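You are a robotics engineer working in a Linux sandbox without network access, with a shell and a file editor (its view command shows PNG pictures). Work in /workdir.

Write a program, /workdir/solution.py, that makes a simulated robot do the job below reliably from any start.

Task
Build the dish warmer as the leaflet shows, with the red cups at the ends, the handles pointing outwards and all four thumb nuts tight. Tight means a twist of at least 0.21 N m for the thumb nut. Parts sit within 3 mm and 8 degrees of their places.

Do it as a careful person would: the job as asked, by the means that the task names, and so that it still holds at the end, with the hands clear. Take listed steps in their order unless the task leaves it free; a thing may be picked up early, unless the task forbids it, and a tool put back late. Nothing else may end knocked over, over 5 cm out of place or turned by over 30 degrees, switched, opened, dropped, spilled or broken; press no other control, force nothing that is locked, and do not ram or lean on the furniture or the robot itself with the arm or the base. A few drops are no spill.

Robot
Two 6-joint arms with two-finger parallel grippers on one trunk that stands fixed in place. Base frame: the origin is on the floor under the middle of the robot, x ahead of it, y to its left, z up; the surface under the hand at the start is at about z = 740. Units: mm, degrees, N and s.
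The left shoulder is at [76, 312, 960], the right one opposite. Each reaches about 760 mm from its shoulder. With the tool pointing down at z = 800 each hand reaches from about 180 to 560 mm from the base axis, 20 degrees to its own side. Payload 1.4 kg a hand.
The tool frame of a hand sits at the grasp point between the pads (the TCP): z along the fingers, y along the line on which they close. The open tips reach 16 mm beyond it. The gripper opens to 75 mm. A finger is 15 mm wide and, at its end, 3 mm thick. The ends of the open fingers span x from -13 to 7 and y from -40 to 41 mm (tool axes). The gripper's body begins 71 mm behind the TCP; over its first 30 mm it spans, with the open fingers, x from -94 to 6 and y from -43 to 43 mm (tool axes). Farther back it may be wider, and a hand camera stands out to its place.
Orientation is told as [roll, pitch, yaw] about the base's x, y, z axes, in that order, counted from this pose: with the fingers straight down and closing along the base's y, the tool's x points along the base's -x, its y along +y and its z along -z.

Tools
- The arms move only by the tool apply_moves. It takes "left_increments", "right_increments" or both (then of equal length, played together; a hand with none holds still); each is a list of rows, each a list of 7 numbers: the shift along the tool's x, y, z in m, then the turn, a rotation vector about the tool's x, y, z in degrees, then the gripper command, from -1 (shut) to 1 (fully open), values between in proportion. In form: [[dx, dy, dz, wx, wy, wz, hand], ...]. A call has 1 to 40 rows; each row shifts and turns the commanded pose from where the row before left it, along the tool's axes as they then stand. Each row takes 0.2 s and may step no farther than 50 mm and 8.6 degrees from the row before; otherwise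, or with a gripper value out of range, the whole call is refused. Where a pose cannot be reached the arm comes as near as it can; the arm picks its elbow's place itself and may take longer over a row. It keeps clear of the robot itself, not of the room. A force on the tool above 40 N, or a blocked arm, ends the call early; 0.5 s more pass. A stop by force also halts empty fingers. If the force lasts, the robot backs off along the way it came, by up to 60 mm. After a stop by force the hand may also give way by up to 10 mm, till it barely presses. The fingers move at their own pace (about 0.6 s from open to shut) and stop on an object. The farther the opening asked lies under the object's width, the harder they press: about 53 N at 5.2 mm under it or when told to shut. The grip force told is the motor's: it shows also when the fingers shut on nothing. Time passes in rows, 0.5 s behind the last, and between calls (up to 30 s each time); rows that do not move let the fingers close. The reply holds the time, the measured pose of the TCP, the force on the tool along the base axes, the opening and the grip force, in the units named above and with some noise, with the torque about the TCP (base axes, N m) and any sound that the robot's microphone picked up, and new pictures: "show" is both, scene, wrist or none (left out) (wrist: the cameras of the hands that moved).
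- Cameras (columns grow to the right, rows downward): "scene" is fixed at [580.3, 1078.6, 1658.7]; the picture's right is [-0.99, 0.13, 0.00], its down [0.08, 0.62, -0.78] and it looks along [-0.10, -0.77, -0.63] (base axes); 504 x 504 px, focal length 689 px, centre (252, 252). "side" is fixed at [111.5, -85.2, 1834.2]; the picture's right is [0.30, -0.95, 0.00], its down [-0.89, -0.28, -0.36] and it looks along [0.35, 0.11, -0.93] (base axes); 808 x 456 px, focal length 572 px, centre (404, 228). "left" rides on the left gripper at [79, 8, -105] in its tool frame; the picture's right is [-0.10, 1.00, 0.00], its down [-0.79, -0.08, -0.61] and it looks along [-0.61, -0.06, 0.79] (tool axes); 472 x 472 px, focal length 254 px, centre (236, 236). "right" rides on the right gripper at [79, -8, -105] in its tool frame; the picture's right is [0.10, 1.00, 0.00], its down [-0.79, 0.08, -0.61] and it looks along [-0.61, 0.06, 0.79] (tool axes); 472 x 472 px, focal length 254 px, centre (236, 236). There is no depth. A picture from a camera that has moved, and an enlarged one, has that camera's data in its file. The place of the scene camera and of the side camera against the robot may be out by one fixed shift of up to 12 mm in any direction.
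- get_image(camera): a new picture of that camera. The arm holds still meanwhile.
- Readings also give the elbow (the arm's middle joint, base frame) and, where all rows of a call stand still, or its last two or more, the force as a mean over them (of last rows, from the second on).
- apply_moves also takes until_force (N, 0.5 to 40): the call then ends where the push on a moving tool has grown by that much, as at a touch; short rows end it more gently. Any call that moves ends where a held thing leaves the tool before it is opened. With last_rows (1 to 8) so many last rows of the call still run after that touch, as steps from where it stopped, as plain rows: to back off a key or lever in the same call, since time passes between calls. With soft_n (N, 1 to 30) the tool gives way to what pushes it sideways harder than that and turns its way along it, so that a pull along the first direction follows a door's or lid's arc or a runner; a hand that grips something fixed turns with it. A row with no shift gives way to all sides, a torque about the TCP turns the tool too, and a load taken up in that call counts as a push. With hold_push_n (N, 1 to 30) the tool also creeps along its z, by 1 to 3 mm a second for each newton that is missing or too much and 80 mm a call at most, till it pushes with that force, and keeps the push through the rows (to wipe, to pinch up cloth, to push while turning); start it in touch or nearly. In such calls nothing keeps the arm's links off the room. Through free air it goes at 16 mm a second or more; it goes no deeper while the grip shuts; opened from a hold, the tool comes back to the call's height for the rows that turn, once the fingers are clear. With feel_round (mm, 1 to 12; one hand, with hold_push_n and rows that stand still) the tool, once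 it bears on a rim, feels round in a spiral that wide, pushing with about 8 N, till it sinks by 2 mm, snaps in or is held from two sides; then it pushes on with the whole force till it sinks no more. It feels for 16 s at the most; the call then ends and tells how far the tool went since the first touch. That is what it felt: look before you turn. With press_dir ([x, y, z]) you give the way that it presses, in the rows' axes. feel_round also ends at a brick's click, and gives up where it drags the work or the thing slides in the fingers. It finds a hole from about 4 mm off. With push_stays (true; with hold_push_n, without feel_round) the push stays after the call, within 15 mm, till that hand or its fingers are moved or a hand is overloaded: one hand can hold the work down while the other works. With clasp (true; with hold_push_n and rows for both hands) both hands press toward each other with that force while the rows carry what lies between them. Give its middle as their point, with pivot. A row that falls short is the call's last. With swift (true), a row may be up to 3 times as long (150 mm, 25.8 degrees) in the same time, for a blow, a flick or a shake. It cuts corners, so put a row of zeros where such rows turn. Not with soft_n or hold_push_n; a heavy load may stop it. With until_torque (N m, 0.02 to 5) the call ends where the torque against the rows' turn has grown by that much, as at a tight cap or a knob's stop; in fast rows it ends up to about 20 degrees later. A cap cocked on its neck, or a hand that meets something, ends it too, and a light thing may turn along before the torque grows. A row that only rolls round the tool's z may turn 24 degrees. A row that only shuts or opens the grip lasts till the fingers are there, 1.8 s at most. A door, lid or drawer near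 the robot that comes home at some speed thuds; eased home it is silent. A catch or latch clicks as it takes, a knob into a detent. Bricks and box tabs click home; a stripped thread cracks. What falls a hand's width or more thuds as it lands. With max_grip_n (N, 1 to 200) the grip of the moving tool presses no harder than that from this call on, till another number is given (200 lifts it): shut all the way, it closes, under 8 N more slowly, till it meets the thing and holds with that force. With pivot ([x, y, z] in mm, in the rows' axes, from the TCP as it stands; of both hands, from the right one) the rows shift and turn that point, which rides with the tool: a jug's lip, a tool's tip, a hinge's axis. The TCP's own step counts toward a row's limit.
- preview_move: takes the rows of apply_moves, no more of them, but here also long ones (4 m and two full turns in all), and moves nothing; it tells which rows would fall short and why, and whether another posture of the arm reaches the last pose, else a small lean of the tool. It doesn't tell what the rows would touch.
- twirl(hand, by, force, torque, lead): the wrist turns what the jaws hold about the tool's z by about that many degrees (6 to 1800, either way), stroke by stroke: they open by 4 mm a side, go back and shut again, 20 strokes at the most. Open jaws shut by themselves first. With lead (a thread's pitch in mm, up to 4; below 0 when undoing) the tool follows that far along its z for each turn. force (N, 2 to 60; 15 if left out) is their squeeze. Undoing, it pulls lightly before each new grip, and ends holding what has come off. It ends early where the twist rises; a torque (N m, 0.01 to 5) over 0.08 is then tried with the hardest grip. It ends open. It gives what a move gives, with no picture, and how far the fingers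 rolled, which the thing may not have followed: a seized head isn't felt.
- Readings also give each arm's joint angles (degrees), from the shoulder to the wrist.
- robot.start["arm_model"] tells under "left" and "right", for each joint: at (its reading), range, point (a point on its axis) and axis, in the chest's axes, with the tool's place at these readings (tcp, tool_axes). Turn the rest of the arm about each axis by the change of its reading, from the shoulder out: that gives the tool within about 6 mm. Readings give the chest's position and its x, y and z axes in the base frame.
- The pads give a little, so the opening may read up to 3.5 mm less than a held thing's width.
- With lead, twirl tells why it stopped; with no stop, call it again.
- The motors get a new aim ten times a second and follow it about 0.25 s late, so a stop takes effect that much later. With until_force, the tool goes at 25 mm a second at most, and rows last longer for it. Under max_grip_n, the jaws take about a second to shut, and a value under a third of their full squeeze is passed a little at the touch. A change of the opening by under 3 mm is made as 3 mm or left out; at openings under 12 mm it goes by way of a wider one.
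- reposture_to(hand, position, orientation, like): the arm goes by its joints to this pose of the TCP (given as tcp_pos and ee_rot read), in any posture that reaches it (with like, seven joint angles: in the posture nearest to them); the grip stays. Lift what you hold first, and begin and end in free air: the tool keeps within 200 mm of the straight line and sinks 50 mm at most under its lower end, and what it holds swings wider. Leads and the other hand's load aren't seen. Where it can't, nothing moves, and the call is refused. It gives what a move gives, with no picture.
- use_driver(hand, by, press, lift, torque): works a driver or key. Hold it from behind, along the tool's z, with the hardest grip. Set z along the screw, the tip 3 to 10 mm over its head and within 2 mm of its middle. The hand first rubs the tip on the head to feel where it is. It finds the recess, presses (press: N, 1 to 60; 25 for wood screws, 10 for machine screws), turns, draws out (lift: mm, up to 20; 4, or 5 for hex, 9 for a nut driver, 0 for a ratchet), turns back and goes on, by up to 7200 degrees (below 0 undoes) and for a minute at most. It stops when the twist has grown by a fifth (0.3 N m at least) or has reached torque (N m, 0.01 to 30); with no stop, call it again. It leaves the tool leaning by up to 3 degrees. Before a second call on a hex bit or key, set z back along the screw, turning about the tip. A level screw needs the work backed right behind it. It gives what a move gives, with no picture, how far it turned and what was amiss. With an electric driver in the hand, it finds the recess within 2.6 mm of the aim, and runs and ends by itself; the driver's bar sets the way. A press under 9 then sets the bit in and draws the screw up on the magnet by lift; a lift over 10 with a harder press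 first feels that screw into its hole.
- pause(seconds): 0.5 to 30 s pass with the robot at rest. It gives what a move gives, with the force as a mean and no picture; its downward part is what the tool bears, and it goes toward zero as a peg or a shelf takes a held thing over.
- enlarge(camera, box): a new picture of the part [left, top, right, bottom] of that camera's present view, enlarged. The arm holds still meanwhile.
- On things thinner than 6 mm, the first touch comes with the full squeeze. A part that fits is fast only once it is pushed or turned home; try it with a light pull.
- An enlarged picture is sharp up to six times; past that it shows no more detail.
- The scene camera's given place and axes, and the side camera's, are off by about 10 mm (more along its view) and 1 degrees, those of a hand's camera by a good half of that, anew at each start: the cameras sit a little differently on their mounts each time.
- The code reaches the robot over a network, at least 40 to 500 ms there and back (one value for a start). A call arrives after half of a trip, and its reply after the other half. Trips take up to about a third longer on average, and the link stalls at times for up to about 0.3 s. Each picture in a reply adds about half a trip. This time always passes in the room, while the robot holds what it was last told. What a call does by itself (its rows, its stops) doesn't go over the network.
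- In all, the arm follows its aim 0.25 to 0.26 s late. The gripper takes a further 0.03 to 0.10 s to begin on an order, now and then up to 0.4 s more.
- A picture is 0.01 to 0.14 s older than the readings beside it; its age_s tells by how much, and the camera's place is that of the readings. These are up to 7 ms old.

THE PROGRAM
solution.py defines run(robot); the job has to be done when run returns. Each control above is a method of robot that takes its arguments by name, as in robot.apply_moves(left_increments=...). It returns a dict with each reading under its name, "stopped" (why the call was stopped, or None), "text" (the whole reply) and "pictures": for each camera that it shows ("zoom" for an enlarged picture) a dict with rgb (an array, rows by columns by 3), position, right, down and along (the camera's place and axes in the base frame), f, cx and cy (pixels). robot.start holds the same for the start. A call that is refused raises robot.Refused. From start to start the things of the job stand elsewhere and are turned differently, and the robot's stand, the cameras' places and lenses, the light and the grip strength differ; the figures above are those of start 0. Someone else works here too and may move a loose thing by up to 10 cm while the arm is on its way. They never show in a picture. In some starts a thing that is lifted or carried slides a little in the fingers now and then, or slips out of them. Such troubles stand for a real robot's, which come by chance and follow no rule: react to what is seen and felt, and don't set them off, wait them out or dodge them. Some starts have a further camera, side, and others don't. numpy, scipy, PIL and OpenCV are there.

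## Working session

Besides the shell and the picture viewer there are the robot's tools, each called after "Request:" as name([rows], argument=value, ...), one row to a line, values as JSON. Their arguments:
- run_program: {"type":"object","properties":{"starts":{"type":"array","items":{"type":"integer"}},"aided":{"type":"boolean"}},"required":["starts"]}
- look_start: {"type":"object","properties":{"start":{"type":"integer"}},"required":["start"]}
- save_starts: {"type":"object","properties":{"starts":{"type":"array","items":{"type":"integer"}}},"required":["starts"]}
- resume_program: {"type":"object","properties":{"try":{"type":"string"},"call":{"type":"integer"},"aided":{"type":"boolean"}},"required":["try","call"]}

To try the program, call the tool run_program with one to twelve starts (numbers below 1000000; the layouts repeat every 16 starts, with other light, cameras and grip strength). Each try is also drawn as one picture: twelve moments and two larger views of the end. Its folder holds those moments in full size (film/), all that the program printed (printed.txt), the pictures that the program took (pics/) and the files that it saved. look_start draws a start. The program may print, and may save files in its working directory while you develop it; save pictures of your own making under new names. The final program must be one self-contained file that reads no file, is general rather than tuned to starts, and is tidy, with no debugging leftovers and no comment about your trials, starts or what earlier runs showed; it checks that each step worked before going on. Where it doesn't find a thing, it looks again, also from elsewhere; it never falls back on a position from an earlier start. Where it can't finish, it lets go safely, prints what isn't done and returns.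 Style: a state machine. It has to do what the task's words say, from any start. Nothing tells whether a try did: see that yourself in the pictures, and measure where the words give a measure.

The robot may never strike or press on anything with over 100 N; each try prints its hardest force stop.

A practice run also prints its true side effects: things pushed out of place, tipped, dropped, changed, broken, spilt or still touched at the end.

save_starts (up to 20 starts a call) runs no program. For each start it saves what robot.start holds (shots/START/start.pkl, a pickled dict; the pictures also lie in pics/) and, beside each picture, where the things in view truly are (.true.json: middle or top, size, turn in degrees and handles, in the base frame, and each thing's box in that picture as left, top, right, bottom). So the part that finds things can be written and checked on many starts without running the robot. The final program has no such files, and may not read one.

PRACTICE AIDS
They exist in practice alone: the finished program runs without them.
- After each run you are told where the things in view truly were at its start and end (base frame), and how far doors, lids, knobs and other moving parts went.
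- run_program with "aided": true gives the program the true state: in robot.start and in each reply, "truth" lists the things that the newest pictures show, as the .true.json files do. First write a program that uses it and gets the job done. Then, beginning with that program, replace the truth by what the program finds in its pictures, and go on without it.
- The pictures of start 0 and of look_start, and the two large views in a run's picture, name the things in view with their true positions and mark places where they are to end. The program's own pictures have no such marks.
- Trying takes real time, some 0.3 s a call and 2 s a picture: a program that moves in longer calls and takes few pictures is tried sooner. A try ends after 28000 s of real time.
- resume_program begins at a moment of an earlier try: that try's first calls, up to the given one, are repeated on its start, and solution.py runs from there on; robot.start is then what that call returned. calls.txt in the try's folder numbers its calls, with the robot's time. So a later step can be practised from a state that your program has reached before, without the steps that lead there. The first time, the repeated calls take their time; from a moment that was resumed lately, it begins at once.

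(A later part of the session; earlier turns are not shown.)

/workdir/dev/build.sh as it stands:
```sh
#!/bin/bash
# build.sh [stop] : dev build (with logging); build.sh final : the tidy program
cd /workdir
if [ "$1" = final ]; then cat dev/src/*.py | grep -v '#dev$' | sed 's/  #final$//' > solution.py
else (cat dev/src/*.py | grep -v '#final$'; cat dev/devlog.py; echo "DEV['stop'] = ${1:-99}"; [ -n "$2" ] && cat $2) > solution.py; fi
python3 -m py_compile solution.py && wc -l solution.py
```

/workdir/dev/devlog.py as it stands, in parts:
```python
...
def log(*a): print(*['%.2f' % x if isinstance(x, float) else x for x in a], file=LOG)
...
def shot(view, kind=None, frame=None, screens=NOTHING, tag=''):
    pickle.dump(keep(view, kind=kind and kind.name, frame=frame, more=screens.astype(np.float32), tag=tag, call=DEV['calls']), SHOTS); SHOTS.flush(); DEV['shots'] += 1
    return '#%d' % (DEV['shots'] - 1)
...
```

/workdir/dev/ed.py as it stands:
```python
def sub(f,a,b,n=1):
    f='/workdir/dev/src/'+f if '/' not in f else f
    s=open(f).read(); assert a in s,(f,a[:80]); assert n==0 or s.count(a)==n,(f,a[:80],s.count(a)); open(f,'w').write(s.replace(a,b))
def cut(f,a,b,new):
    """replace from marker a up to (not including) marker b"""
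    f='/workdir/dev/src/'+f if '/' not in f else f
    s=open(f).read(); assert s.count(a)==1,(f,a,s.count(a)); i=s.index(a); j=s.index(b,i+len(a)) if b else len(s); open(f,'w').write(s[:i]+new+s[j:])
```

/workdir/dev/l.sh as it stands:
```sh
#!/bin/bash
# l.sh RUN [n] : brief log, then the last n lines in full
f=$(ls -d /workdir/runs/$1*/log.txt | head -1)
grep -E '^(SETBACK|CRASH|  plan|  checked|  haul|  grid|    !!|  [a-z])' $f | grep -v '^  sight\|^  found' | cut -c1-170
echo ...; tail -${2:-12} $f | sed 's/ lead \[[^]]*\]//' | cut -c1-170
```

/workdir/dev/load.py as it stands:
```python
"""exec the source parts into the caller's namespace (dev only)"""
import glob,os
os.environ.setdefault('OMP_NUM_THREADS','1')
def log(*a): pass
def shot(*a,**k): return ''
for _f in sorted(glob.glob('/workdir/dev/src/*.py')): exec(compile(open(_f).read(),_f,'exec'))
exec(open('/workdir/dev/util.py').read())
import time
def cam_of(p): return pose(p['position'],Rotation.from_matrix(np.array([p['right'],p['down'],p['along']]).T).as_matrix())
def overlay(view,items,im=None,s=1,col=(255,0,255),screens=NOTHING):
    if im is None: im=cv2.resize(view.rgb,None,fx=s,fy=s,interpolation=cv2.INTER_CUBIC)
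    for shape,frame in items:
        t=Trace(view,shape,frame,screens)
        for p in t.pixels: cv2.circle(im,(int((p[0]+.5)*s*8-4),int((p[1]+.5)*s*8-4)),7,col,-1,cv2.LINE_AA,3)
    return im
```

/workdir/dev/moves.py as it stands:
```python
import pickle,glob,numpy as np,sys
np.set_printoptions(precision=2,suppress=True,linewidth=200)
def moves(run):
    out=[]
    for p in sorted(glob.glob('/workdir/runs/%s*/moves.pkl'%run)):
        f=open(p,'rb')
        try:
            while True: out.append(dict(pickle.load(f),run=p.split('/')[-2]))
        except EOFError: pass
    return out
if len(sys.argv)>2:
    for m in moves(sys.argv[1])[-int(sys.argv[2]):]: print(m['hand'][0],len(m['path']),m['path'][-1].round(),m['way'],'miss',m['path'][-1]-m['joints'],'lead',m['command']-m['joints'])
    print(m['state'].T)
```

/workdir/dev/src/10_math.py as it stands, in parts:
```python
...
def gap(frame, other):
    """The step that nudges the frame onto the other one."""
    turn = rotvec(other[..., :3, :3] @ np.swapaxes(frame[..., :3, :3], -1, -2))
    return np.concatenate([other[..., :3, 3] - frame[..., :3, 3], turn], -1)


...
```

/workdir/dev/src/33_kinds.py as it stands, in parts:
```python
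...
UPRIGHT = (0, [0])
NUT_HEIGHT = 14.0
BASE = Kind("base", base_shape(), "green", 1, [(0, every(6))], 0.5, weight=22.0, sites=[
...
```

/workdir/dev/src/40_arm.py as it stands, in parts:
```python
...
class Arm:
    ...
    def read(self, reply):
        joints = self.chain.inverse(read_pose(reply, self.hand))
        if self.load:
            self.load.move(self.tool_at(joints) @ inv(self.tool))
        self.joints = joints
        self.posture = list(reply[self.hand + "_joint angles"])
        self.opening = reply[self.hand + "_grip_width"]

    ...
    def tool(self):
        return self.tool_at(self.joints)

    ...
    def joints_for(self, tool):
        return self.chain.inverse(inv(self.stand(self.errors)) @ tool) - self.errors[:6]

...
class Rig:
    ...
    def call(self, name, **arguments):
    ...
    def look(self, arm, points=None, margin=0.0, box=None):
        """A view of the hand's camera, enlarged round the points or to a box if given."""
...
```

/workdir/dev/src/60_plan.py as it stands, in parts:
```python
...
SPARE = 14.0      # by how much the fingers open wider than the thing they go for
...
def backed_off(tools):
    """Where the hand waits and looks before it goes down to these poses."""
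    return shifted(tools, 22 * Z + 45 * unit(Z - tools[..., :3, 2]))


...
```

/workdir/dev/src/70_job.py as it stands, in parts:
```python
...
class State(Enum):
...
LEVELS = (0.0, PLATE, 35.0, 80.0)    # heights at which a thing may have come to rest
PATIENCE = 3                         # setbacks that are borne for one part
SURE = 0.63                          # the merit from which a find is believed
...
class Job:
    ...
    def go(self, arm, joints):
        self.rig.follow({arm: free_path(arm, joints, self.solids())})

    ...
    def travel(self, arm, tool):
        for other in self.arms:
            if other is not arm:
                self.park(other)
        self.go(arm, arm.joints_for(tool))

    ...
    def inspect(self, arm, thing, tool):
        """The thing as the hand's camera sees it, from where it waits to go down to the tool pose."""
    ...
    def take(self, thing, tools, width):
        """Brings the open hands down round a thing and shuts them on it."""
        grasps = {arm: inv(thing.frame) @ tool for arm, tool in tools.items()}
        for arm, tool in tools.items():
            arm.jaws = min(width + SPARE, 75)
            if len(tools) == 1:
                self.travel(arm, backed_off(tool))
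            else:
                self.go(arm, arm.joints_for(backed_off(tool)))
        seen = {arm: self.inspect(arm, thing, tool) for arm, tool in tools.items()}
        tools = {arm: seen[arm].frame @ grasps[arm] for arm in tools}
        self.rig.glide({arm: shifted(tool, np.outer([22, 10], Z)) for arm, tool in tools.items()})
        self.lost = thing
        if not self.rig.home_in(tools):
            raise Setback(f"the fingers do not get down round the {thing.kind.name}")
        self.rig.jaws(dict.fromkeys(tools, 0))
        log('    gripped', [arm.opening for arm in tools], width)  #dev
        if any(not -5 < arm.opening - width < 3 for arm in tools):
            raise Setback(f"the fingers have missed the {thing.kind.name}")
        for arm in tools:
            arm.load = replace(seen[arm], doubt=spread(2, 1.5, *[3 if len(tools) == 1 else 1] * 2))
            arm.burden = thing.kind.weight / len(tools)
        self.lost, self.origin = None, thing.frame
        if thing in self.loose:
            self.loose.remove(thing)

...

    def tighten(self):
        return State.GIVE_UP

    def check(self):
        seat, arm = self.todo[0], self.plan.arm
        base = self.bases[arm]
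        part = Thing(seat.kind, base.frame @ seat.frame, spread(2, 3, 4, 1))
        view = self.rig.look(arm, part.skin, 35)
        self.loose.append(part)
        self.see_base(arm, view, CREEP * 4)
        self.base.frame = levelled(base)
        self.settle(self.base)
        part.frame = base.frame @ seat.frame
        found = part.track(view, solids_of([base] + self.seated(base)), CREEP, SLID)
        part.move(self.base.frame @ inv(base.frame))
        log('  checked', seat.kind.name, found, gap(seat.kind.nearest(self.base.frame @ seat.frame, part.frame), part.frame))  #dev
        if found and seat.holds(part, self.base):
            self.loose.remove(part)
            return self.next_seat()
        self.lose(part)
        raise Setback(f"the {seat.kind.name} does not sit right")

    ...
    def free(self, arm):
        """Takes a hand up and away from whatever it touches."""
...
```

Request:
resume_program(try="022_start21", call=377)

```text
start 21: the program ran to its end; ended at 742 s after 26 calls; force stops 1, the hardest at 42 N; side effects: none; picture: runs/023_start21/film.png
truly, at the start (base frame, mm): warmer base middle [452.0, 79.0, 792.0], turned -3.0 degrees; top grid middle [703.0, 0.0, 746.0], turned -90.0 degrees; candle cup middle [514.0, 370.0, 758.0], turned -90.0 degrees; tea light middle [586.0, 440.0, 756.0], turned -90.0 degrees; candle cup middle [514.0, 440.0, 758.0], turned -90.0 degrees; tea light middle [586.0, 370.0, 756.0], turned -90.0 degrees; candle cup middle [514.0, 230.0, 758.0], turned -90.0 degrees; tea light middle [586.0, 300.0, 756.0], turned -90.0 degrees; candle cup middle [514.0, 300.0, 758.0], turned -90.0 degrees; tea light middle [586.0, 230.0, 756.0], turned -90.0 degrees; china pillar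 middle [668.0, 519.0, 749.0], turned -6.0 degrees; china pillar middle [636.0, 382.0, 775.0], turned -51.0 degrees; china pillar middle [661.0, 322.0, 775.0], turned 100.0 degrees; china pillar middle [636.0, 183.0, 767.0], turned 160.0 degrees; wooden handle middle [594.0, -235.0, 756.0], turned -86.0 degrees; wooden handle middle [679.0, -368.0, 755.0], turned -28.0 degrees
truly, at the end (base frame, mm): warmer base middle [342.0, 3.0, 792.0], turned 92.0 degrees; top grid middle [703.0, 0.0, 746.0], turned -90.0 degrees; candle cup middle [328.0, 93.0, 764.0], turned -107.0 degrees; tea light middle [328.0, 94.0, 774.0], turned -178.0 degrees; candle cup middle [330.0, 34.0, 764.0], turned 41.0 degrees; tea light middle [329.0, 33.0, 774.0], turned -140.0 degrees; candle cup middle [332.0, -27.0, 764.0], turned -139.0 degrees; tea light middle [333.0, -88.0, 774.0], turned -128.0 degrees; candle cup middle [332.0, -87.0, 764.0], turned -149.0 degrees; tea light middle [332.0, -26.0, 774.0], turned -139.0 degrees; china pillar middle [668.0, 519.0, 749.0], turned -6.0 degrees; china pillar middle [392.0, -140.0, 781.0], turned -95.0 degrees; china pillar middle [294.0, 147.0, 781.0], turned 10.0 degrees; china pillar middle [301.0, -142.0, 781.0], turned 106.0 degrees; wooden handle middle [594.0, -235.0, 756.0], turned -86.0 degrees; wooden handle middle [679.0, -368.0, 755.0], turned -28.0 degrees
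```

```bash
cd /workdir; dev/l.sh 023 50
```

```text
  grid risk inf
  haul 0.84 [597.26 -12.85 746.  ] 89.66 height 8.00
SETBACK an arm has fallen short of its way
  grid risk inf
  haul 0.84 [597.26 -12.85 746.  ] 89.66 height 8.00
SETBACK the grid is not where it was
  searched grid [(np.float64(0.55), array([710., -41., 748.]), 0)]
  searched grid [(np.float64(0.82), array([712.,  -7., 747.]), 0)]
  grid risk inf
  haul 0.71 [596.7   -2.85 746.  ] 89.71 height 8.00
SETBACK an arm has fallen short of its way
  grid risk inf
  haul 0.71 [596.7   -2.85 746.  ] 89.71 height 8.00
SETBACK an arm has fallen short of its way
...
== CHOOSE call 377 t 0 cpu 0.52
== LIFT_GRID call 377 t 0 cpu 0.53
  grid risk inf
  haul 0.84 [597.26 -12.85 746.  ] 89.66 height 8.00
SETBACK an arm has fallen short of its way
== RECOVER call 378 t 689.40 cpu 0.72
== CHOOSE call 380 t 691.50 cpu 0.73
== LIFT_GRID call 380 t 691.50 cpu 0.73
  grid risk inf
  haul 0.84 [597.26 -12.85 746.  ] 89.66 height 8.00
    left 4 free miss [-9.95 -1.13 -9.1   0.49  2.1  -0.11] F [-11.8, 4.8, 0.6] w 36.00
    right 14 free miss [-1.41  4.54  1.43 -0.14 -0.28  0.41] F [-12.5, -3.5, 1.2] w 36.30
    track grid sup 0.93 seen 0.48 [ 2.52 24.98  0.77 -0.07 -1.27 -0.09] #0
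SETBACK the grid is not where it was
== RECOVER call 383 t 698.30 cpu 1.01
    left 7 touch miss [-0.66 -2.34 -8.93  0.09  0.4  -0.15] F [-0.2, 0.8, -3.5] w 44.00
    right 7 touch miss [ 0.79 -1.42 -1.97  0.01  0.1  -0.1 ] F [12.2, 1.2, 0.2] w 44.30
== CHOOSE call 391 t 712.30 cpu 1.04
== SEARCH call 391 t 712.30 cpu 1.05
    left 14 free miss [ 0.01 -2.94  1.66  0.07 -1.55  0.47] F [4.2, 0.9, 2.2] w 44.00
    right 18 free miss [-0.36 -1.58  0.1   0.42 -0.02 -0.03] F [7.2, 2.5, -2.3] w 0.00
  searched grid [(np.float64(0.55), array([710., -41., 748.]), 0)]
    right 6 free miss [-2.39  4.85  3.43  0.81 -0.13  0.41] F [-7.4, -10.7, 1.2] w 0.00
  searched grid [(np.float64(0.82), array([712.,  -7., 747.]), 0)]
== CHOOSE call 396 t 726.00 cpu 3.44
== LIFT_GRID call 396 t 726.00 cpu 3.44
  grid risk inf
  haul 0.71 [596.7   -2.85 746.  ] 89.71 height 8.00
SETBACK an arm has fallen short of its way
== RECOVER call 397 t 731.70 cpu 3.60
    left 7 touch miss [ 7.74 -3.53 -2.99 -0.78 -2.66  1.25] F [13.2, -3.5, -0.5] w 44.00
== CHOOSE call 402 t 740.00 cpu 3.62
== LIFT_GRID call 402 t 740.00 cpu 3.62
  grid risk inf
  haul 0.71 [596.7   -2.85 746.  ] 89.71 height 8.00
SETBACK an arm has fallen short of its way
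== GIVE_UP call 403 t 741.70 cpu 3.78
```

```bash
cd /workdir; grep -v "joints allow" runs/023_start21/text.txt | cut -c1-600; grep -E "^(378|397|403)" runs/023_start21/text.txt | cut -c1-700; tail -30 runs/023_start21/calls.txt | cut -c1-200; cat runs/023_start21/printed.txt | tail -5
```

```text
379 reposture_to ['stops so far: 1, the hardest at 42 N']
380 reposture_to ['stops so far: 1, the hardest at 42 N']
387 reposture_to ['stops so far: 1, the hardest at 42 N']
391 reposture_to ['stops so far: 1, the hardest at 42 N']
401 reposture_to ['stops so far: 1, the hardest at 42 N']
402 reposture_to ['stops so far: 1, the hardest at 42 N']
378 apply_moves ["left hand out of reach, approached as far as the arm can: row 16 (row 16: the arm can't take that pose from this posture; short by 18.0 mm and 5.0 degrees)", "left joints allow a turn about the tool's z of: [0.0, -90.0]", 'stops so far: 1, the hardest at 42 N']
397 apply_moves ['left hand out of reach, approached as far as the arm can: row 16 (row 16: the arm would meet the other arm; short by 6.0 mm and 1.0 degrees)', "left joints allow a turn about the tool's z of: [0.0, -90.0]", 'stops so far: 1, the hardest at 42 N']
403 apply_moves ['left hand out of reach, approached as far as the arm can: row 4 (row 4: the arm would meet the other arm; short by 6.0 mm and 0.0 degrees)', "left joints allow a turn about the tool's z of: [0.0, -100.0]", 'stops so far: 1, the hardest at 42 N']
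374 679.9 s apply_moves
375 681.3 s apply_moves
376 684.6 s apply_moves
377 684.9 s enlarge
378 689.4 s apply_moves
379 690.5 s reposture_to
380 691.5 s reposture_to
381 694.0 s apply_moves
382 698.3 s apply_moves
383 698.6 s enlarge
384 699.9 s apply_moves
385 702.0 s apply_moves
386 704.8 s apply_moves
387 705.9 s reposture_to
388 706.9 s apply_moves
389 708.4 s apply_moves
390 711.2 s apply_moves
391 712.3 s reposture_to
392 716.5 s apply_moves
393 721.6 s apply_moves
394 721.9 s enlarge
395 726.0 s apply_moves
396 726.4 s enlarge
397 731.7 s apply_moves
398 732.8 s apply_moves
399 735.1 s apply_moves
400 737.9 s apply_moves
401 738.9 s reposture_to
402 740.0 s reposture_to
403 741.7 s apply_moves
```

View /workdir/runs/023_start21/film.png

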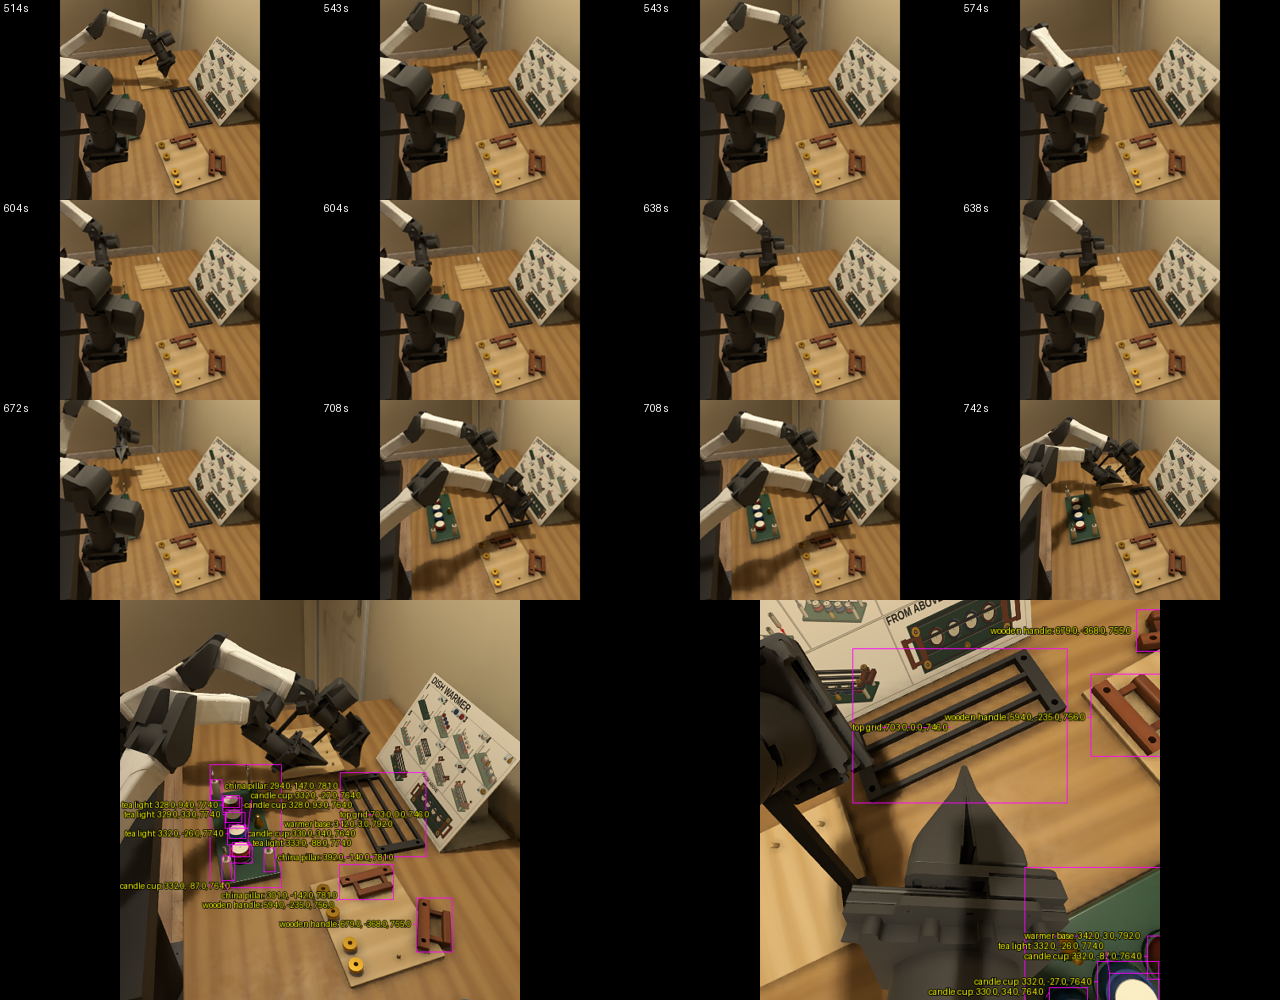

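```bash
cd /workdir; cat > /tmp/e.py <<'E'
exec(open('/workdir/dev/ed.py').read())
sub('70_job.py','''        for arm, tool in tools.items():
            arm.jaws = min(width + SPARE, 75)
            if len(tools) == 1:
                self.travel(arm, backed_off(tool))
            else:
                self.go(arm, arm.joints_for(backed_off(tool)))
''','''        for second, (arm, tool) in enumerate(tools.items()):
            arm.jaws = min(width + SPARE, 75)
            if second:
                self.go(arm, arm.joints_for(backed_off(tool)))
            else:
                self.travel(arm, backed_off(tool))
''')
cut('70_job.py','''    def tighten(self):''','''    def check(self):''','''    def tighten(self):
        arm = self.plan.arm
        arm.load = None
        for _ in range(4):
            before = arm.tool
            reply = self.rig.call("twirl", hand=arm.hand, by=1800, force=15, torque=0.3, lead=PITCH)
            log('  twirled', gap(before, arm.tool), arm.opening, {k: v for k, v in reply.items() if not k.startswith(('left', 'right', 'chest', 'pic', 'text'))})  #dev
            shot(self.rig.look(arm, arm.tool[None, :3, 3], 30), tag='twirl')  #dev
            if reply["stopped"] or "twist" in reply["text"]:
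                break
        arm.command, arm.jaws = arm.joints, arm.opening
        self.free(arm)
        return State.CHECK

''')
sub('33_kinds.py','''NUT_HEIGHT = 14.0''','''NUT_HEIGHT, PITCH = 14.0, 1.5''')
sub('70_job.py','PATIENCE = 3 ','PATIENCE = 4 ')
E
python3 /tmp/e.py; dev/build.sh 20
```

```text
2185 solution.py
```

Request:
run_program(starts=[21,17,0])

```text
start 21: the program ran to its end; ended at 1125 s after 586 calls; force stops 0; side effects: dw handle1 is still touched; picture: runs/024_start21/film.png
truly, at the start (base frame, mm): warmer base middle [452.0, 79.0, 792.0], turned -3.0 degrees; top grid middle [703.0, 0.0, 746.0], turned -90.0 degrees; candle cup middle [514.0, 370.0, 758.0], turned -90.0 degrees; tea light middle [586.0, 440.0, 756.0], turned -90.0 degrees; candle cup middle [514.0, 440.0, 758.0], turned -90.0 degrees; tea light middle [586.0, 370.0, 756.0], turned -90.0 degrees; candle cup middle [514.0, 230.0, 758.0], turned -90.0 degrees; tea light middle [586.0, 300.0, 756.0], turned -90.0 degrees; candle cup middle [514.0, 300.0, 758.0], turned -90.0 degrees; tea light middle [586.0, 230.0, 756.0], turned -90.0 degrees; china pillar middle [668.0, 519.0, 749.0], turned -6.0 degrees; china pillar middle [636.0, 382.0, 775.0], turned -51.0 degrees; china pillar middle [661.0, 322.0, 775.0], turned 100.0 degrees; china pillar middle [636.0, 183.0, 767.0], turned 160.0 degrees; wooden handle middle [594.0, -235.0, 756.0], turned -86.0 degrees; wooden handle middle [679.0, -368.0, 755.0], turned -28.0 degrees
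truly, at the end (base frame, mm): warmer base middle [346.0, 1.0, 792.0], turned 92.0 degrees; top grid middle [346.0, 1.0, 815.0], turned -88.0 degrees; candle cup middle [333.0, 91.0, 764.0], turned 49.0 degrees; tea light middle [332.0, 91.0, 774.0], turned 178.0 degrees; candle cup middle [334.0, 32.0, 764.0], turned 29.0 degrees; tea light middle [334.0, 31.0, 774.0], turned -142.0 degrees; candle cup middle [334.0, -29.0, 764.0], turned 58.0 degrees; tea light middle [337.0, -88.0, 774.0], turned -146.0 degrees; candle cup middle [337.0, -89.0, 764.0], turned -139.0 degrees; tea light middle [335.0, -29.0, 774.0], turned -153.0 degrees; china pillar middle [387.0, 147.0, 781.0], turned -127.0 degrees; china pillar middle [395.0, -142.0, 781.0], turned -62.0 degrees; china pillar middle [297.0, 145.0, 781.0], turned 16.0 degrees; china pillar middle [305.0, -144.0, 781.0], turned 125.0 degrees; wooden handle middle [342.0, 167.0, 827.0], turned 92.0 degrees; wooden handle middle [341.0, 167.0, 846.0], turned 91.0 degrees

start 17: the program ran to its end; ended at 407 s after 258 calls; force stops 0; side effects: none; picture: runs/024_start17/film.png
truly, at the start (base frame, mm): warmer base middle [498.0, -50.0, 792.0], turned -90.0 degrees; top grid middle [637.0, -71.0, 746.0], turned -91.0 degrees; candle cup middle [365.0, 329.0, 750.0], turned -114.0 degrees; tea light middle [536.0, 390.0, 756.0], turned -90.0 degrees; candle cup middle [447.0, 405.0, 758.0], turned -127.0 degrees; tea light middle [532.0, 333.0, 756.0], turned -167.0 degrees; candle cup middle [387.0, 163.0, 750.0], turned 140.0 degrees; tea light middle [536.0, 250.0, 756.0], turned -90.0 degrees; candle cup middle [446.0, 253.0, 758.0], turned -149.0 degrees; tea light middle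 [536.0, 180.0, 756.0], turned -90.0 degrees; china pillar middle [627.0, 435.0, 767.0], turned -24.0 degrees; china pillar middle [667.0, 355.0, 749.0], turned 96.0 degrees; china pillar middle [642.0, 143.0, 767.0], turned -110.0 degrees; china pillar middle [606.0, 214.0, 775.0], turned 4.0 degrees; wooden handle middle [558.0, -286.0, 756.0], turned -90.0 degrees; wooden handle middle [626.0, -448.0, 756.0], turned 92.0 degrees
truly, at the end (base frame, mm): warmer base middle [343.0, -38.0, 792.0], turned -89.0 degrees; top grid middle [637.0, -71.0, 746.0], turned -91.0 degrees; candle cup middle [356.0, -128.0, 764.0], turned 107.0 degrees; tea light middle [355.0, -67.0, 774.0], turned -150.0 degrees; candle cup middle [355.0, -67.0, 764.0], turned 173.0 degrees; tea light middle [355.0, 52.0, 774.0], turned 160.0 degrees; candle cup middle [355.0, -7.0, 764.0], turned -52.0 degrees; tea light middle [355.0, -7.0, 774.0], turned -123.0 degrees; candle cup middle [354.0, 52.0, 764.0], turned -178.0 degrees; tea light middle [355.0, -128.0, 774.0], turned 69.0 degrees; china pillar middle [627.0, 435.0, 767.0], turned -24.0 degrees; china pillar middle [667.0, 355.0, 749.0], turned 96.0 degrees; china pillar middle [642.0, 143.0, 767.0], turned -110.0 degrees; china pillar middle [606.0, 214.0, 775.0], turned 4.0 degrees; wooden handle middle [558.0, -286.0, 756.0], turned -90.0 degrees; wooden handle middle [626.0, -448.0, 756.0], turned 92.0 degrees

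start 0: the program ran to its end; ended at 1122 s after 612 calls; force stops 0; side effects: dw pillar1 is still touched; picture: runs/024_start0/film.png
truly, at the start (base frame, mm): warmer base middle [407.0, 44.0, 792.0], turned -9.0 degrees; top grid middle [653.0, 0.0, 746.0], turned -90.0 degrees; candle cup middle [464.0, 370.0, 758.0], turned -90.0 degrees; tea light middle [536.0, 440.0, 756.0], turned -90.0 degrees; candle cup middle [464.0, 440.0, 758.0], turned -90.0 degrees; tea light middle [569.0, 370.0, 756.0], turned -145.0 degrees; candle cup middle [415.0, 232.0, 754.0], turned -157.0 degrees; tea light middle [574.0, 285.0, 756.0], turned 91.0 degrees; candle cup middle [386.0, 304.0, 750.0], turned -173.0 degrees; tea light middle [536.0, 230.0, 756.0], turned -90.0 degrees; china pillar middle [584.0, 468.0, 775.0], turned -62.0 degrees; china pillar middle [663.0, 387.0, 749.0], turned -93.0 degrees; china pillar middle [644.0, 345.0, 767.0], turned 155.0 degrees; china pillar middle [656.0, 210.0, 749.0], turned -88.0 degrees; wooden handle middle [547.0, -238.0, 756.0], turned -88.0 degrees; wooden handle middle [561.0, -345.0, 756.0], turned 73.0 degrees
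truly, at the end (base frame, mm): warmer base middle [340.0, -2.0, 792.0], turned -91.0 degrees; top grid middle [653.0, 0.0, 746.0], turned -90.0 degrees; candle cup middle [351.0, -93.0, 764.0], turned -154.0 degrees; tea light middle [354.0, 88.0, 774.0], turned -119.0 degrees; candle cup middle [353.0, 28.0, 764.0], turned 19.0 degrees; tea light middle [352.0, -33.0, 774.0], turned 166.0 degrees; candle cup middle [352.0, -33.0, 764.0], turned 17.0 degrees; tea light middle [354.0, 28.0, 774.0], turned 64.0 degrees; candle cup middle [354.0, 88.0, 764.0], turned 159.0 degrees; tea light middle [351.0, -93.0, 774.0], turned 46.0 degrees; china pillar middle [387.0, 142.0, 781.0], turned -92.0 degrees; china pillar middle [283.0, 432.0, 1014.0], turned -22.0 degrees; china pillar middle [297.0, 143.0, 781.0], turned 51.0 degrees; china pillar middle [383.0, -147.0, 781.0], turned 39.0 degrees; wooden handle middle [547.0, -238.0, 756.0], turned -88.0 degrees; wooden handle middle [561.0, -345.0, 756.0], turned 73.0 degrees
```

```bash
cd /workdir; for r in runs/024*; do echo $r; dev/l.sh $(basename $r) 6; done
```

```text
runs/024_start0
  haul 0.15 [330.   0. 740.] -90.00 height 8.00
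    !! apply_moves stopped in row 24 (right hand): the held thing left the tool; the commanded pose is now the measured one | left joints allow a turn about the tool's z 
SETBACK the base has slipped out of the hand
SETBACK an arm has fallen short of its way
  searched base []
  searched base [(np.float64(0.72), array([366.,  32., 739.]), 0)]
  haul 0.16 [330.   0. 740.] -90.00 height 40.00
  plan red cup left 0.01 direct [373. 311. 750.] lean 0/0 put [347.  95. 778.]
  checked red cup True [0.77 0.24 0.71 0.08 0.33 0.  ]
  plan blue cup left 0.01 direct [453. 450. 758.] lean 0/0 put [346.  34. 778.]
  checked blue cup True [ 0.23 -0.35 -0.36 -0.68  0.61 -0.  ]
  plan blue cup left 0.04 direct [403. 241. 754.] lean 10/0 put [348. -26. 775.]
  checked blue cup True [ 0.27 -0.64 -0.17 -0.59  0.52 -0.  ]
  plan red cup left 0.02 direct [455. 379. 758.] lean 7/8 put [348. -87. 778.]
  checked red cup True [ 0.88  0.35  0.72 -0.11  0.04  0.  ]
  plan tea light left 0.14 direct [526. 451. 756.] lean 0/0 put [346.  92. 793.]
  checked tea light True [ 1.01  0.83  0.52 -0.72  0.45  0.  ]
  plan tea light left 0.15 direct [568. 295. 756.] lean 0/0 put [347.  35. 793.]
  checked tea light True [ 1.14  0.62  0.3  -0.14  0.31  0.  ]
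  plan tea light left 0.15 direct [561. 380. 756.] lean 0/0 put [348. -26. 793.]
SETBACK the fingers have missed the tea light
  searched tea light [(np.float64(0.69), array([556., 381., 753.]), 1)]
  searched tea light [(np.float64(0.71), array([558., 382., 753.]), 1)]
  plan tea light left 0.16 direct [558. 382. 756.] lean 0/0 put [348. -26. 793.]
SETBACK the fingers have missed the tea light
  searched tea light [(np.float64(0.71), array([556., 379., 754.]), 0)]
  searched tea light [(np.float64(0.69), array([551., 383., 756.]), 2)]
  plan tea light left 0.22 direct [551. 383. 756.] lean 7/7 put [347. -25. 793.]
  checked tea light True [ 0.44 -0.16  0.44 -0.46 -0.4   0.  ]
  plan tea light left 0.26 direct [530. 239. 748.] lean 0/0 put [348. -87. 793.]
  checked tea light True [-0.31 -0.89  0.56  0.39 -0.19 -0.  ]
  plan snuffer right 0.39 relay [ 555. -455.  752.] lean 30/30 put [480.  62. 762.]
  plan snuffer left 0.29 direct [480.  75. 752.] lean 45/45 put [286.   8. 772.]
SETBACK the fingers do not get down round the snuffer
  searched snuffer [(np.float64(0.57), array([474.,  73., 756.]), 88)]
  searched snuffer [(np.float64(0.63), array([477.,  76., 753.]), 88)]
  plan snuffer right 0.42 relay [477.  76. 752.] lean 17/8 put [ 279. -249.  763.]
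  plan snuffer right 0.21 direct [ 282. -254.  752.] lean 45/45 put [287.  -7. 774.]
SETBACK the fingers do not get down round the snuffer
  searched snuffer [(np.float64(0.7), array([ 286., -253.,  749.]), 89)]
  searched snuffer [(np.float64(0.78), array([ 285., -253.,  750.]), 90)]
  plan snuffer right 0.60 direct [ 285. -253.  752.] lean 45/45 put [287.  -7. 774.]
SETBACK the fingers do not get down round the snuffer
  searched snuffer [(np.float64(0.68), array([ 286., -253.,  749.]), 90)]
  searched snuffer [(np.float64(0.77), array([ 286., -253.,  749.]), 90)]
  plan snuffer right 0.71 relay [ 286. -253.  752.] lean 8/17 put [477.  66. 763.]
  plan snuffer left 0.46 relay [481.  77. 752.] lean 45/45 put [285. 263. 759.]
  plan snuffer left 0.04 direct [291. 257. 764.] lean 0/0 put [289.   1. 774.]
  checked snuffer True [-0.54 -0.12 -0.05  0.21 -0.46  0.  ]
  plan pillar left 0.04 direct [574. 480. 776.] lean 22/23 put [374. 149. 798.]
  checked pillar True [-0.16  0.2   0.23 -0.25 -0.45 -0.  ]
  plan pillar left 0.05 direct [632. 356. 768.] lean 30/30 put [291. 154. 799.]
  checked pillar True [-0.2   0.61  0.61  0.02  0.03 -0.  ]
  plan pillar left 0.18 direct [648. 221. 750.] lean 45/45 put [ 385. -135.  798.]
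  checked pillar True [-0.85 -0.76  2.21 -3.07  1.28 -0.  ]
  plan pillar left 0.16 direct [651. 400. 750.] lean 45/45 put [ 296. -138.  806.]
SETBACK the base is not where it was
  searched base []
  searched base []
  searched base []
  searched base []
  plan pillar left 0.34 direct [481. 166. 750.] lean 45/45 put [ 296. -138.  806.]
SETBACK the base is not where it was
  searched base []
  searched base []
  searched base []
  searched base []
SETBACK an arm has fallen short of its way
SETBACK an arm has fallen short of its way
SETBACK an arm has fallen short of its way
...
SETBACK an arm has fallen short of its way
== RECOVER call 610 t 1119.40 cpu 130.58
SETBACK an arm has fallen short of its way
== RECOVER call 611 t 1121.20 cpu 130.59
SETBACK an arm has fallen short of its way
== GIVE_UP call 612 t 1122.30 cpu 130.59
runs/024_start17
  haul 0.11 [350. -40. 740.] -90.00 height 8.00
  plan red cup left 0.01 direct [455. 252. 758.] lean 0/0 put [359.  51. 778.]
  checked red cup True [ 0.43 -0.07 -0.17 -0.74  0.52  0.  ]
  plan blue cup left 0.01 direct [394. 162. 750.] lean 0/0 put [359.  -9. 778.]
  checked blue cup True [ 0.26 -0.52 -0.47 -0.51  0.8  -0.  ]
  plan blue cup left 0.02 direct [458. 405. 758.] lean 0/0 put [359. -69. 778.]
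  checked blue cup True [ 0.12 -0.92 -0.14 -0.41  0.13  0.  ]
  plan red cup left 0.06 direct [370. 330. 754.] lean 16/15 put [ 359. -127.  778.]
  checked red cup True [ 0.29 -0.12 -0.05 -0.6  -0.41  0.  ]
  plan tea light left 0.14 direct [545. 332. 756.] lean 0/0 put [359.  51. 793.]
  checked tea light True [ 0.99 -0.9  -0.58 -0.43  0.25 -0.  ]
  plan tea light left 0.14 direct [548. 249. 756.] lean 0/0 put [361.  -7. 793.]
  checked tea light True [ 0.38  0.59 -0.25  0.17  0.21 -0.  ]
  plan tea light left 0.15 direct [549. 390. 756.] lean 0/0 put [361. -68. 793.]
  checked tea light True [ 0.03  0.57  0.09 -0.32 -0.1   0.  ]
  plan tea light left 0.21 direct [547. 177. 756.] lean 0/0 put [ 361. -129.  793.]
SETBACK a pose is out of reach
SETBACK a pose is out of reach
SETBACK a pose is out of reach
SETBACK a pose is out of reach
SETBACK a pose is out of reach
...
SETBACK a pose is out of reach
== RECOVER call 254 t 403.30 cpu 49.91
SETBACK a pose is out of reach
== RECOVER call 256 t 405.00 cpu 49.92
SETBACK a pose is out of reach
== GIVE_UP call 258 t 406.70 cpu 49.93
runs/024_start21
  haul 0.24 [350.   0. 740.] 90.00 height 40.00
  plan red cup left 0.02 direct [530. 298. 758.] lean 0/0 put [340. -89. 778.]
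  checked red cup True [-0.1   0.05 -0.76  0.73 -0.67  0.  ]
  plan blue cup left 0.02 direct [529. 227. 758.] lean 0/0 put [342. -32. 778.]
  checked blue cup True [-0.33  0.21 -0.39  0.29 -0.31  0.  ]
  plan blue cup left 0.02 direct [531. 439. 758.] lean 0/0 put [339.  28. 778.]
  checked blue cup True [ 0.27 -0.51  0.87 -0.27  0.67  0.  ]
  plan red cup left 0.02 direct [530. 368. 758.] lean 0/0 put [339.  89. 778.]
  checked red cup True [ 0.5  -0.19 -0.37 -0.66  0.34 -0.  ]
  plan tea light left 0.26 direct [600. 296. 756.] lean 22/23 put [339. -88. 792.]
  checked tea light True [ 0.19  0.65 -0.06 -0.29 -0.18  0.  ]
  plan tea light left 0.25 direct [600. 226. 756.] lean 7/8 put [343. -32. 793.]
  checked tea light True [ 0.02 -0.24  0.35  0.15 -0.41  0.  ]
  plan tea light left 0.26 direct [601. 367. 756.] lean 22/23 put [337.  30. 792.]
  checked tea light True [ 0.41 -0.16 -0.76 -0.33 -0.47  0.  ]
  plan tea light left 0.27 direct [603. 438. 756.] lean 30/30 put [339.  95. 792.]
  checked tea light True [ 0.29  0.43  0.17 -0.34  0.05 -0.  ]
  plan snuffer right 0.09 direct [ 567. -404.  760.] lean 0/0 put [397.  -2. 776.]
  checked snuffer True [-0.99  0.28  1.11  0.2  -0.13  0.  ]
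  plan pillar left 0.06 direct [643. 180. 768.] lean 30/30 put [ 307. -143.  799.]
  checked pillar True [-0.22  0.58 -0.07 -0.23 -0.28  0.  ]
  plan pillar left 0.08 direct [654. 379. 776.] lean 30/30 put [ 399. -143.  799.]
SETBACK the fingers do not get down round the pillar
  searched pillar [(np.float64(0.71), array([651., 378., 774.]), 0)]
  searched pillar [(np.float64(0.77), array([649., 379., 775.]), 0)]
  plan pillar left 0.19 direct [649. 379. 776.] lean 37/38 put [ 405. -141.  799.]
  checked pillar True [0.31 0.67 5.22 0.28 0.68 0.  ]
SETBACK the pillar does not sit right
  searched pillar [(np.float64(0.56), array([ 381., -169.,  787.]), 91)]
  searched pillar []
  searched pillar []
  searched pillar []
  plan pillar right 0.01 direct [ 402. -146.  778.] lean 0/0 put [ 399. -148.  798.]
  checked pillar True [-0.51  0.49  0.15  0.16  0.2  -0.  ]
  plan pillar left 0.12 direct [678. 318. 776.] lean 37/38 put [306. 147. 799.]
  checked pillar True [-0.09  0.08 -0.11 -0.12  0.09 -0.  ]
  plan pillar left 0.35 relay [679. 514. 750.] lean 45/0 put [390. 255. 762.]
  plan pillar left 0.14 direct [388. 256. 750.] lean 38/53 put [396. 151. 796.]
  checked pillar True [ 0.22 -1.07  0.47 -1.13 -0.18  0.  ]
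  grid risk 0.70
  checked grid True [ 1.04  0.1  -1.24  0.2  -1.06  0.12]
  plan handle right 0.58 relay [ 602. -224.  753.] lean 30/30 put [312. 220. 763.]
  plan handle left 0.25 relay [286. 257. 745.] lean 0/0 put [434. 390. 762.]
  plan handle left 0.07 direct [393. 390. 745.] lean 0/0 put [351. 189. 845.]
SETBACK the handle does not go into its seat
  plan handle left 0.15 direct [264. 328. 745.] lean 8/8 put [353. 144. 843.]
  checked handle True [ 0.32  0.01  1.16 -8.33 -1.91 -0.17]
SETBACK the handle does not sit right
SETBACK an arm has fallen short of its way
  searched handle []
SETBACK an arm has fallen short of its way
  plan handle right 0.83 direct [ 670. -370.  753.] lean 40/45 put [380. 161. 844.]
SETBACK the base is not where it was
...
    right 7 touch miss [-0.36  0.1   2.09  0.11 -0.39  0.2 ] F [0.3, 1.2, 2.5] w 8.70
    track handle sup 0.90 seen 0.92 [ 0.07 -0.11  0.03 -0.02 -0.03 -0.1 ] #283
    in hand [21.98 32.33 -1.26] [-0.71 -0.   -0.7 ]
    track base sup 0.67 seen 0.03 [ 0.14 -0.13 -0.27 -0.15 -0.05  0.04] #284
SETBACK the base is not where it was
== GIVE_UP call 586 t 1124.20 cpu 70.95
```

```bash
cd /workdir; cat > dev/p.sh <<'E'
#!/bin/bash
# p.sh RUN pattern before after : log round a pattern
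f=$(ls -d /workdir/runs/$1*/log.txt | head -1)
grep -B${3:-20} -A${4:-2} -m${5:-1} -E "$2" $f | sed 's/ lead \[[^]]*\]//; s/^ *//; s/  */ /g; s/\[ /[/g' | cut -c1-150
E
chmod +x dev/p.sh; dev/p.sh 024_start21 "round the pillar" 8 0; echo; dev/p.sh 024_start21 "pillar does not sit" 22 0; echo; dev/p.sh 024_start21 "grid risk" 0 75
```

```text
== PICK call 283 t 549.70 cpu 45.53
left 16 free miss [0.59 8.99 -1.56 -0.29 0.07 0.52] F [-14.8, -2.9, -1.4] w 33.80
track pillar sup 0.86 seen 1.00 [-4.34 -2.2 1.74 0.31 -0.5 -0.01] #129
left 4 free miss [1.61 0.33 0.72 0.09 -0.17 0.02] F [-0.3, 1.0, 2.9] w 33.80
left 2 touch miss [3.04 1.22 2.97 0.05 -0.48 0.07] F [0.9, -1.0, 2.6] w 33.80
left 2 touch miss [-0.1 -0.47 -2.78 -0.06 0.21 -0.13] F [6.7, 1.1, -1.7] w 33.80
left 1 touch miss [4.33 1.54 5.32 0.05 -0.48 0.07] F [1.8, 0.5, -2.2] w 33.80
left 2 touch miss [0.01 -0.6 -3.06 -0.07 0.31 -0.13] F [12.2, 2.5, -1.8] w 33.80
SETBACK the fingers do not get down round the pillar

in hand [-1.34 0.03 15.78] [0.59 0. -0.81]
track base sup 0.87 seen 0.09 [-2.42 1.94 -11.41 -0.03 0.37 -0.23] #139
offset [-7.81 -1.51 102.79] tilt 2.27
stuck [-8.23 -1.68 98.62] trim [5. 1.17 0. ]
left 10 touch miss [0.39 -5.56 19.51 -4.31 1.13 -0.18] F [4.1, -1.4, 8.5] w 18.90
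track pillar sup 0.96 seen 1.00 [0.05 -0.01 0.08 0.02 -0.06 0.01] #140
in hand [-1.33 0.02 15.77] [0.59 0. -0.81]
track base sup 0.80 seen 0.08 [0.16 -1.85 1.54 -0.46 0.08 0.04] #141
offset [-2.6 2.24 100.16] tilt 4.29
stuck [-3.15 2.18 95.99] trim [5. -0.36 0. ]
left 9 touch miss [-1.43 -4.88 1.84 -1.57 0.03 -0.43] F [-0.3, -1.3, 2.1] w 18.90
track pillar sup 0.93 seen 0.77 [0.19 0.15 -0.04 0.34 -0.37 0.04] #142
in hand [-1.47 -0.05 15.67] [0.59 0.01 -0.8 ]
track base sup 0.78 seen 0.08 [-1.01 0.06 -1.38 0.19 0.15 -0.16] #143
offset [-0.44 -0.06 84.72] tilt 1.39
left 10 touch miss [1.02 -4.2 8.85 -1.51 -0.36 -0.07] F [0.7, -0.6, 5.8] w 18.90
down [-0.36 -1.39 11.06]
left 9 free miss [0.94 0.54 -2.09 0.19 0.17 0.12] F [-0.6, 0.4, -4.0] w 28.80
== CHECK call 320 t 628.40 cpu 47.43
track base sup 0.86 seen 0.12 [0.35 -2.5 2.12 -0.67 0.4 0.12] #144
track pillar sup 0.93 seen 0.92 [0.43 0.79 8.12 0.04 0.51 -0. ] #145
checked pillar True [0.31 0.67 5.22 0.28 0.68 0. ]
SETBACK the pillar does not sit right

grid risk 0.70
left 17 free miss [-2.01 -3.36 0.9 -0.22 0.29 -0.02] F [-11.8, 4.2, 0.2] w 35.60
right 14 free miss [-1.89 2.89 3.25 -0.03 -0.04 0.67] F [-13.0, -4.2, -0.5] w 35.60
track grid sup 0.90 seen 0.45 [1.83 0.82 1.38 0.19 -1.04 0.12] #209
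track grid sup 0.91 seen 0.45 [1.72 -0.77 -0.81 -0.15 -0.95 -0.03] #210
left 5 free miss [1.21 -3.63 8.85 -0.86 -0.39 -0.67] F [-0.2, -0.7, 3.0] w 35.60
right 5 free miss [-5.05 -0.28 -6.37 -0.13 1.16 0.23] F [-6.0, -1.7, 2.9] w 35.60
left 4 touch miss [4.11 -2.76 12.42 -0.47 -0.9 -0.04] F [-2.8, 1.4, 2.9] w 35.60
right 4 touch miss [4.1 2.14 11.11 0.34 -1.16 0.11] F [-7.4, -1.9, 1.9] w 35.60
left 4 touch miss [0.16 -1.51 7.31 -0.3 -0.31 -0.01] F [-1.0, -1.2, 0.4] w 35.60
right 4 touch miss [1.97 1.71 5.75 0.16 -0.65 -0.01] F [6.2, 2.9, 5.5] w 35.60
gripped [21.7, 21.7] 22
left 24 touch miss [-2.47 -1.99 -0.3 0.31 0.68 -0.7 ] F [4.7, -4.7, -1.9] w 21.70
right 24 touch miss [-1.11 3.06 0.72 0.53 0.47 -0.11] F [6.0, 5.0, -2.9] w 21.70
== FIT call 454 t 888.30 cpu 61.51
track grid sup 0.86 seen 0.46 [2.33 0.8 1.31 -0.01 -0.8 0.04] #211
in hand [0.04 -145.23 16.1 ] [-0.7 -0. -0.71]
track base sup 0.83 seen 0.21 [2.92 0.75 -0.55 -0.03 0. 0.03] #212
offset [-1.04 2.02 63.37] tilt 0.34
track grid sup 0.81 seen 0.47 [0.04 -2.13 -0.07 -0.14 -0.54 -0.1 ] #213
in hand [2.53 145.48 12.32] [-0.71 -0. -0.7 ]
track base sup 0.84 seen 0.16 [3.19 0.81 -0.64 -0.06 0.1 0.16] #214
offset [-0.42 3.56 61.29] tilt 0.49
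lowest 1.00
left 3 free miss [-6.23 0.65 -5.06 -0.06 2.06 0.1 ] F [-2.3, -1.8, 1.8] w 21.70
right 3 free miss [-5.76 -1.4 -5.25 -0.02 1.96 -0.14] F [-0.4, 1.8, 2.9] w 21.70
track grid sup 0.87 seen 0.46 [0.95 0.26 -0.18 0.13 -0.2 0.31] #215
in hand [-0.22 -145.11 16.43] [-0.7 -0. -0.71]
track base sup 0.82 seen 0.26 [0.83 1.13 -0.39 -0.1 0.05 0.04] #216
offset [-0.25 7.69 38.09] tilt 1.88
track grid sup 0.83 seen 0.47 [0.2 -0.26 -0.07 -0.1 -0.05 -0.17] #217
in hand [2.5 145.34 12.39] [-0.71 -0. -0.7 ]
track base sup 0.81 seen 0.25 [0.48 -1.34 -0.46 0.04 0.07 -0.17] #218
offset [-0.2 6.79 37.97] tilt 1.89
left 1 free miss [-1.84 0.04 -0.92 0.09 0.37 0.14] F [1.0, -6.4, -1.9] w 21.70
right 1 free miss [-1.56 0.17 -0.35 -0.09 0.28 -0.2 ] F [2.1, 5.8, 0.2] w 21.70
track grid sup 0.87 seen 0.46 [0.43 0.09 -0.14 0.06 -0.1 0.12] #219
in hand [-0.28 -145.07 16.55] [-0.7 -0. -0.71]
track base sup 0.84 seen 0.25 [0.15 0.57 -0.09 0.1 0.01 0.07] #220
offset [-0.21 2.04 39.58] tilt 0.30
track grid sup 0.86 seen 0.47 [0.18 -0.13 -0.33 -0.16 0.02 -0.1 ] #221
in hand [2.57 145.28 12.52] [-0.71 0. -0.7 ]
track base sup 0.81 seen 0.22 [-0.09 -0.22 0.25 -0.03 0.06 -0.11] #222
offset [0.22 1.55 40.12] tilt 0.34
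left 7 touch miss [-0.53 -0.01 -0.25 -0. 0.29 0.11] F [-0.9, -4.4, 0.7] w 21.70
right 7 touch miss [0.41 0.44 -0.12 -0.09 0.09 -0.11] F [-1.3, 4.0, 2.8] w 21.70
track grid sup 0.87 seen 0.46 [0.42 -0.09 -0.22 0.04 -0.07 -0.07] #223
in hand [-0.3 -145.12 16.68] [-0.7 -0. -0.71]
track base sup 0.84 seen 0.23 [-0.59 -0.1 0.01 0.08 0.1 0.07] #224
offset [0.18 -0.12 26.2 ] tilt 0.22
track grid sup 0.84 seen 0.47 [-0.07 -0.05 -0.2 -0.08 0.15 -0.03] #225
in hand [2.65 145.27 12.56] [-0.71 0. -0.7 ]
track base sup 0.82 seen 0.22 [0.41 -0.32 -0.25 0.01 -0.01 -0.05] #226
offset [0.7 -0.09 26.65] tilt 0.27
left 3 touch miss [-0.58 -1. 0.93 0.19 0.21 -0.21] F [1.9, -0.5, 0.9] w 21.70
right 3 touch miss [0.47 0.89 -0.46 0.08 0.23 -0.01] F [-1.4, 3.3, 2.3] w 21.70
down [-0.93 0.69 1.9 ] [0.9 -0.41 0.53]
left 5 free miss [0.59 -0.35 3.39 -0.46 -0.59 -0.1 ] F [-0.5, -0.5, -3.8] w 31.60
right 5 free miss [0.99 1.09 4.59 0.49 -0.61 0.1 ] F [-0.4, -1.1, -5.2] w 31.60
== CHECK call 469 t 906.00 cpu 62.19
track base sup 0.85 seen 0.12 [-0.42 -1.1 -0.11 -0.11 0.25 -0.06] #227
track grid sup 0.91 seen 0.44 [1.33 0.1 -1.44 0.22 -1.13 0.15] #228
checked grid True [1.04 0.1 -1.24 0.2 -1.06 0.12]
== CHOOSE call 470 t 906.00 cpu 62.29
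plan handle right 0.58 relay [602. -224. 753.] lean 30/30 put [312. 220. 763.]
== PICK call 470 t 906.00 cpu 63.15
left 8 free miss [1.6 1.05 2.69 -0.45 -0.09 0.55] F [-4.2, -3.0, -4.1] w 31.60
right 7 free miss [0.75 -8.49 0.24 -1.18 -0.45 0.06] F [-9.7, -0.8, 0.0] w 28.80
track handle sup 0.84 seen 1.00 [-2.59 4.12 -1.3 -0.75 -0.62 0.17] #229
right 5 free miss [2.47 -2.6 2.74 -0.45 -1.01 -0.21] F [-4.1, -0.3, 2.0] w 28.80
right 3 touch miss [4.48 -0.76 4.22 -0.27 -1.2 -0.21] F [-8.8, -0.6, 0.8] w 28.80
right 2 touch miss [1.42 -2.52 1.99 -0.31 -0.2 -0.11] F [0.4, 0.1, 1.5] w 28.80
gripped [14.9] 15.50
right 6 free miss [-2.37 -1.13 -9.7 -0.22 1.19 -0. ] F [8.8, 0.4, -2.0] w 14.90
track handle sup 0.84 seen 0.82 [-0.73 -1.67 -0.25 -0.15 -0.49 -0.28] #230
in hand [3.7 44.65 18.37] [-0.5 -0. -0.87]
```

```bash
cd /workdir; cat > /tmp/a.py <<'E'
import sys; sys.argv=['x']
exec(open('/workdir/dev/load.py').read())
exec(open('/workdir/dev/moves.py').read())
import inspect; print(inspect.signature(scatter) if 0 else open('/workdir/dev/util.py').read()[-900:])
E
python3 /tmp/a.py
```

```text
sarray(np.clip(i,0,255).astype(np.uint8))
        if labels is not None: cv2.putText(i,str(labels[k]),(4,18),0,0.55,(0,255,255),2 if scale<0.8 else 1)
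        M[k//cols*H:k//cols*H+i.shape[0],k%cols*W:k%cols*W+i.shape[1]]=i
    if scale!=1: M=cv2.resize(M,None,fx=scale,fy=scale,interpolation=cv2.INTER_AREA if scale<1 else cv2.INTER_CUBIC)
    Image.fromarray(M).save(path)
def pics(run,tag):
    L=pickle.load(open(run+'/log.pkl','rb'))
    return [(c,p,r) for n,t,cmd,r in L if t==tag for c,p in r['pictures'].items()]
def scatter(sets,title='',size=420):
    im=np.full((size,size,3),255,np.uint8); A=np.vstack([s for s,_ in sets]); lo,hi=A.min(0),A.max(0)
    for s,c in sets:
        for p in (s-lo)/(hi-lo+1e-9)*(size-40)+20: cv2.circle(im,(int(p[0]),size-int(p[1])),2,c,-1)
    cv2.putText(im,'%s x %.0f..%.0f y %.0f..%.0f'%(title,lo[0],hi[0],lo[1],hi[1]),(4,13),0,0.45,(0,0,0),1); return im
```

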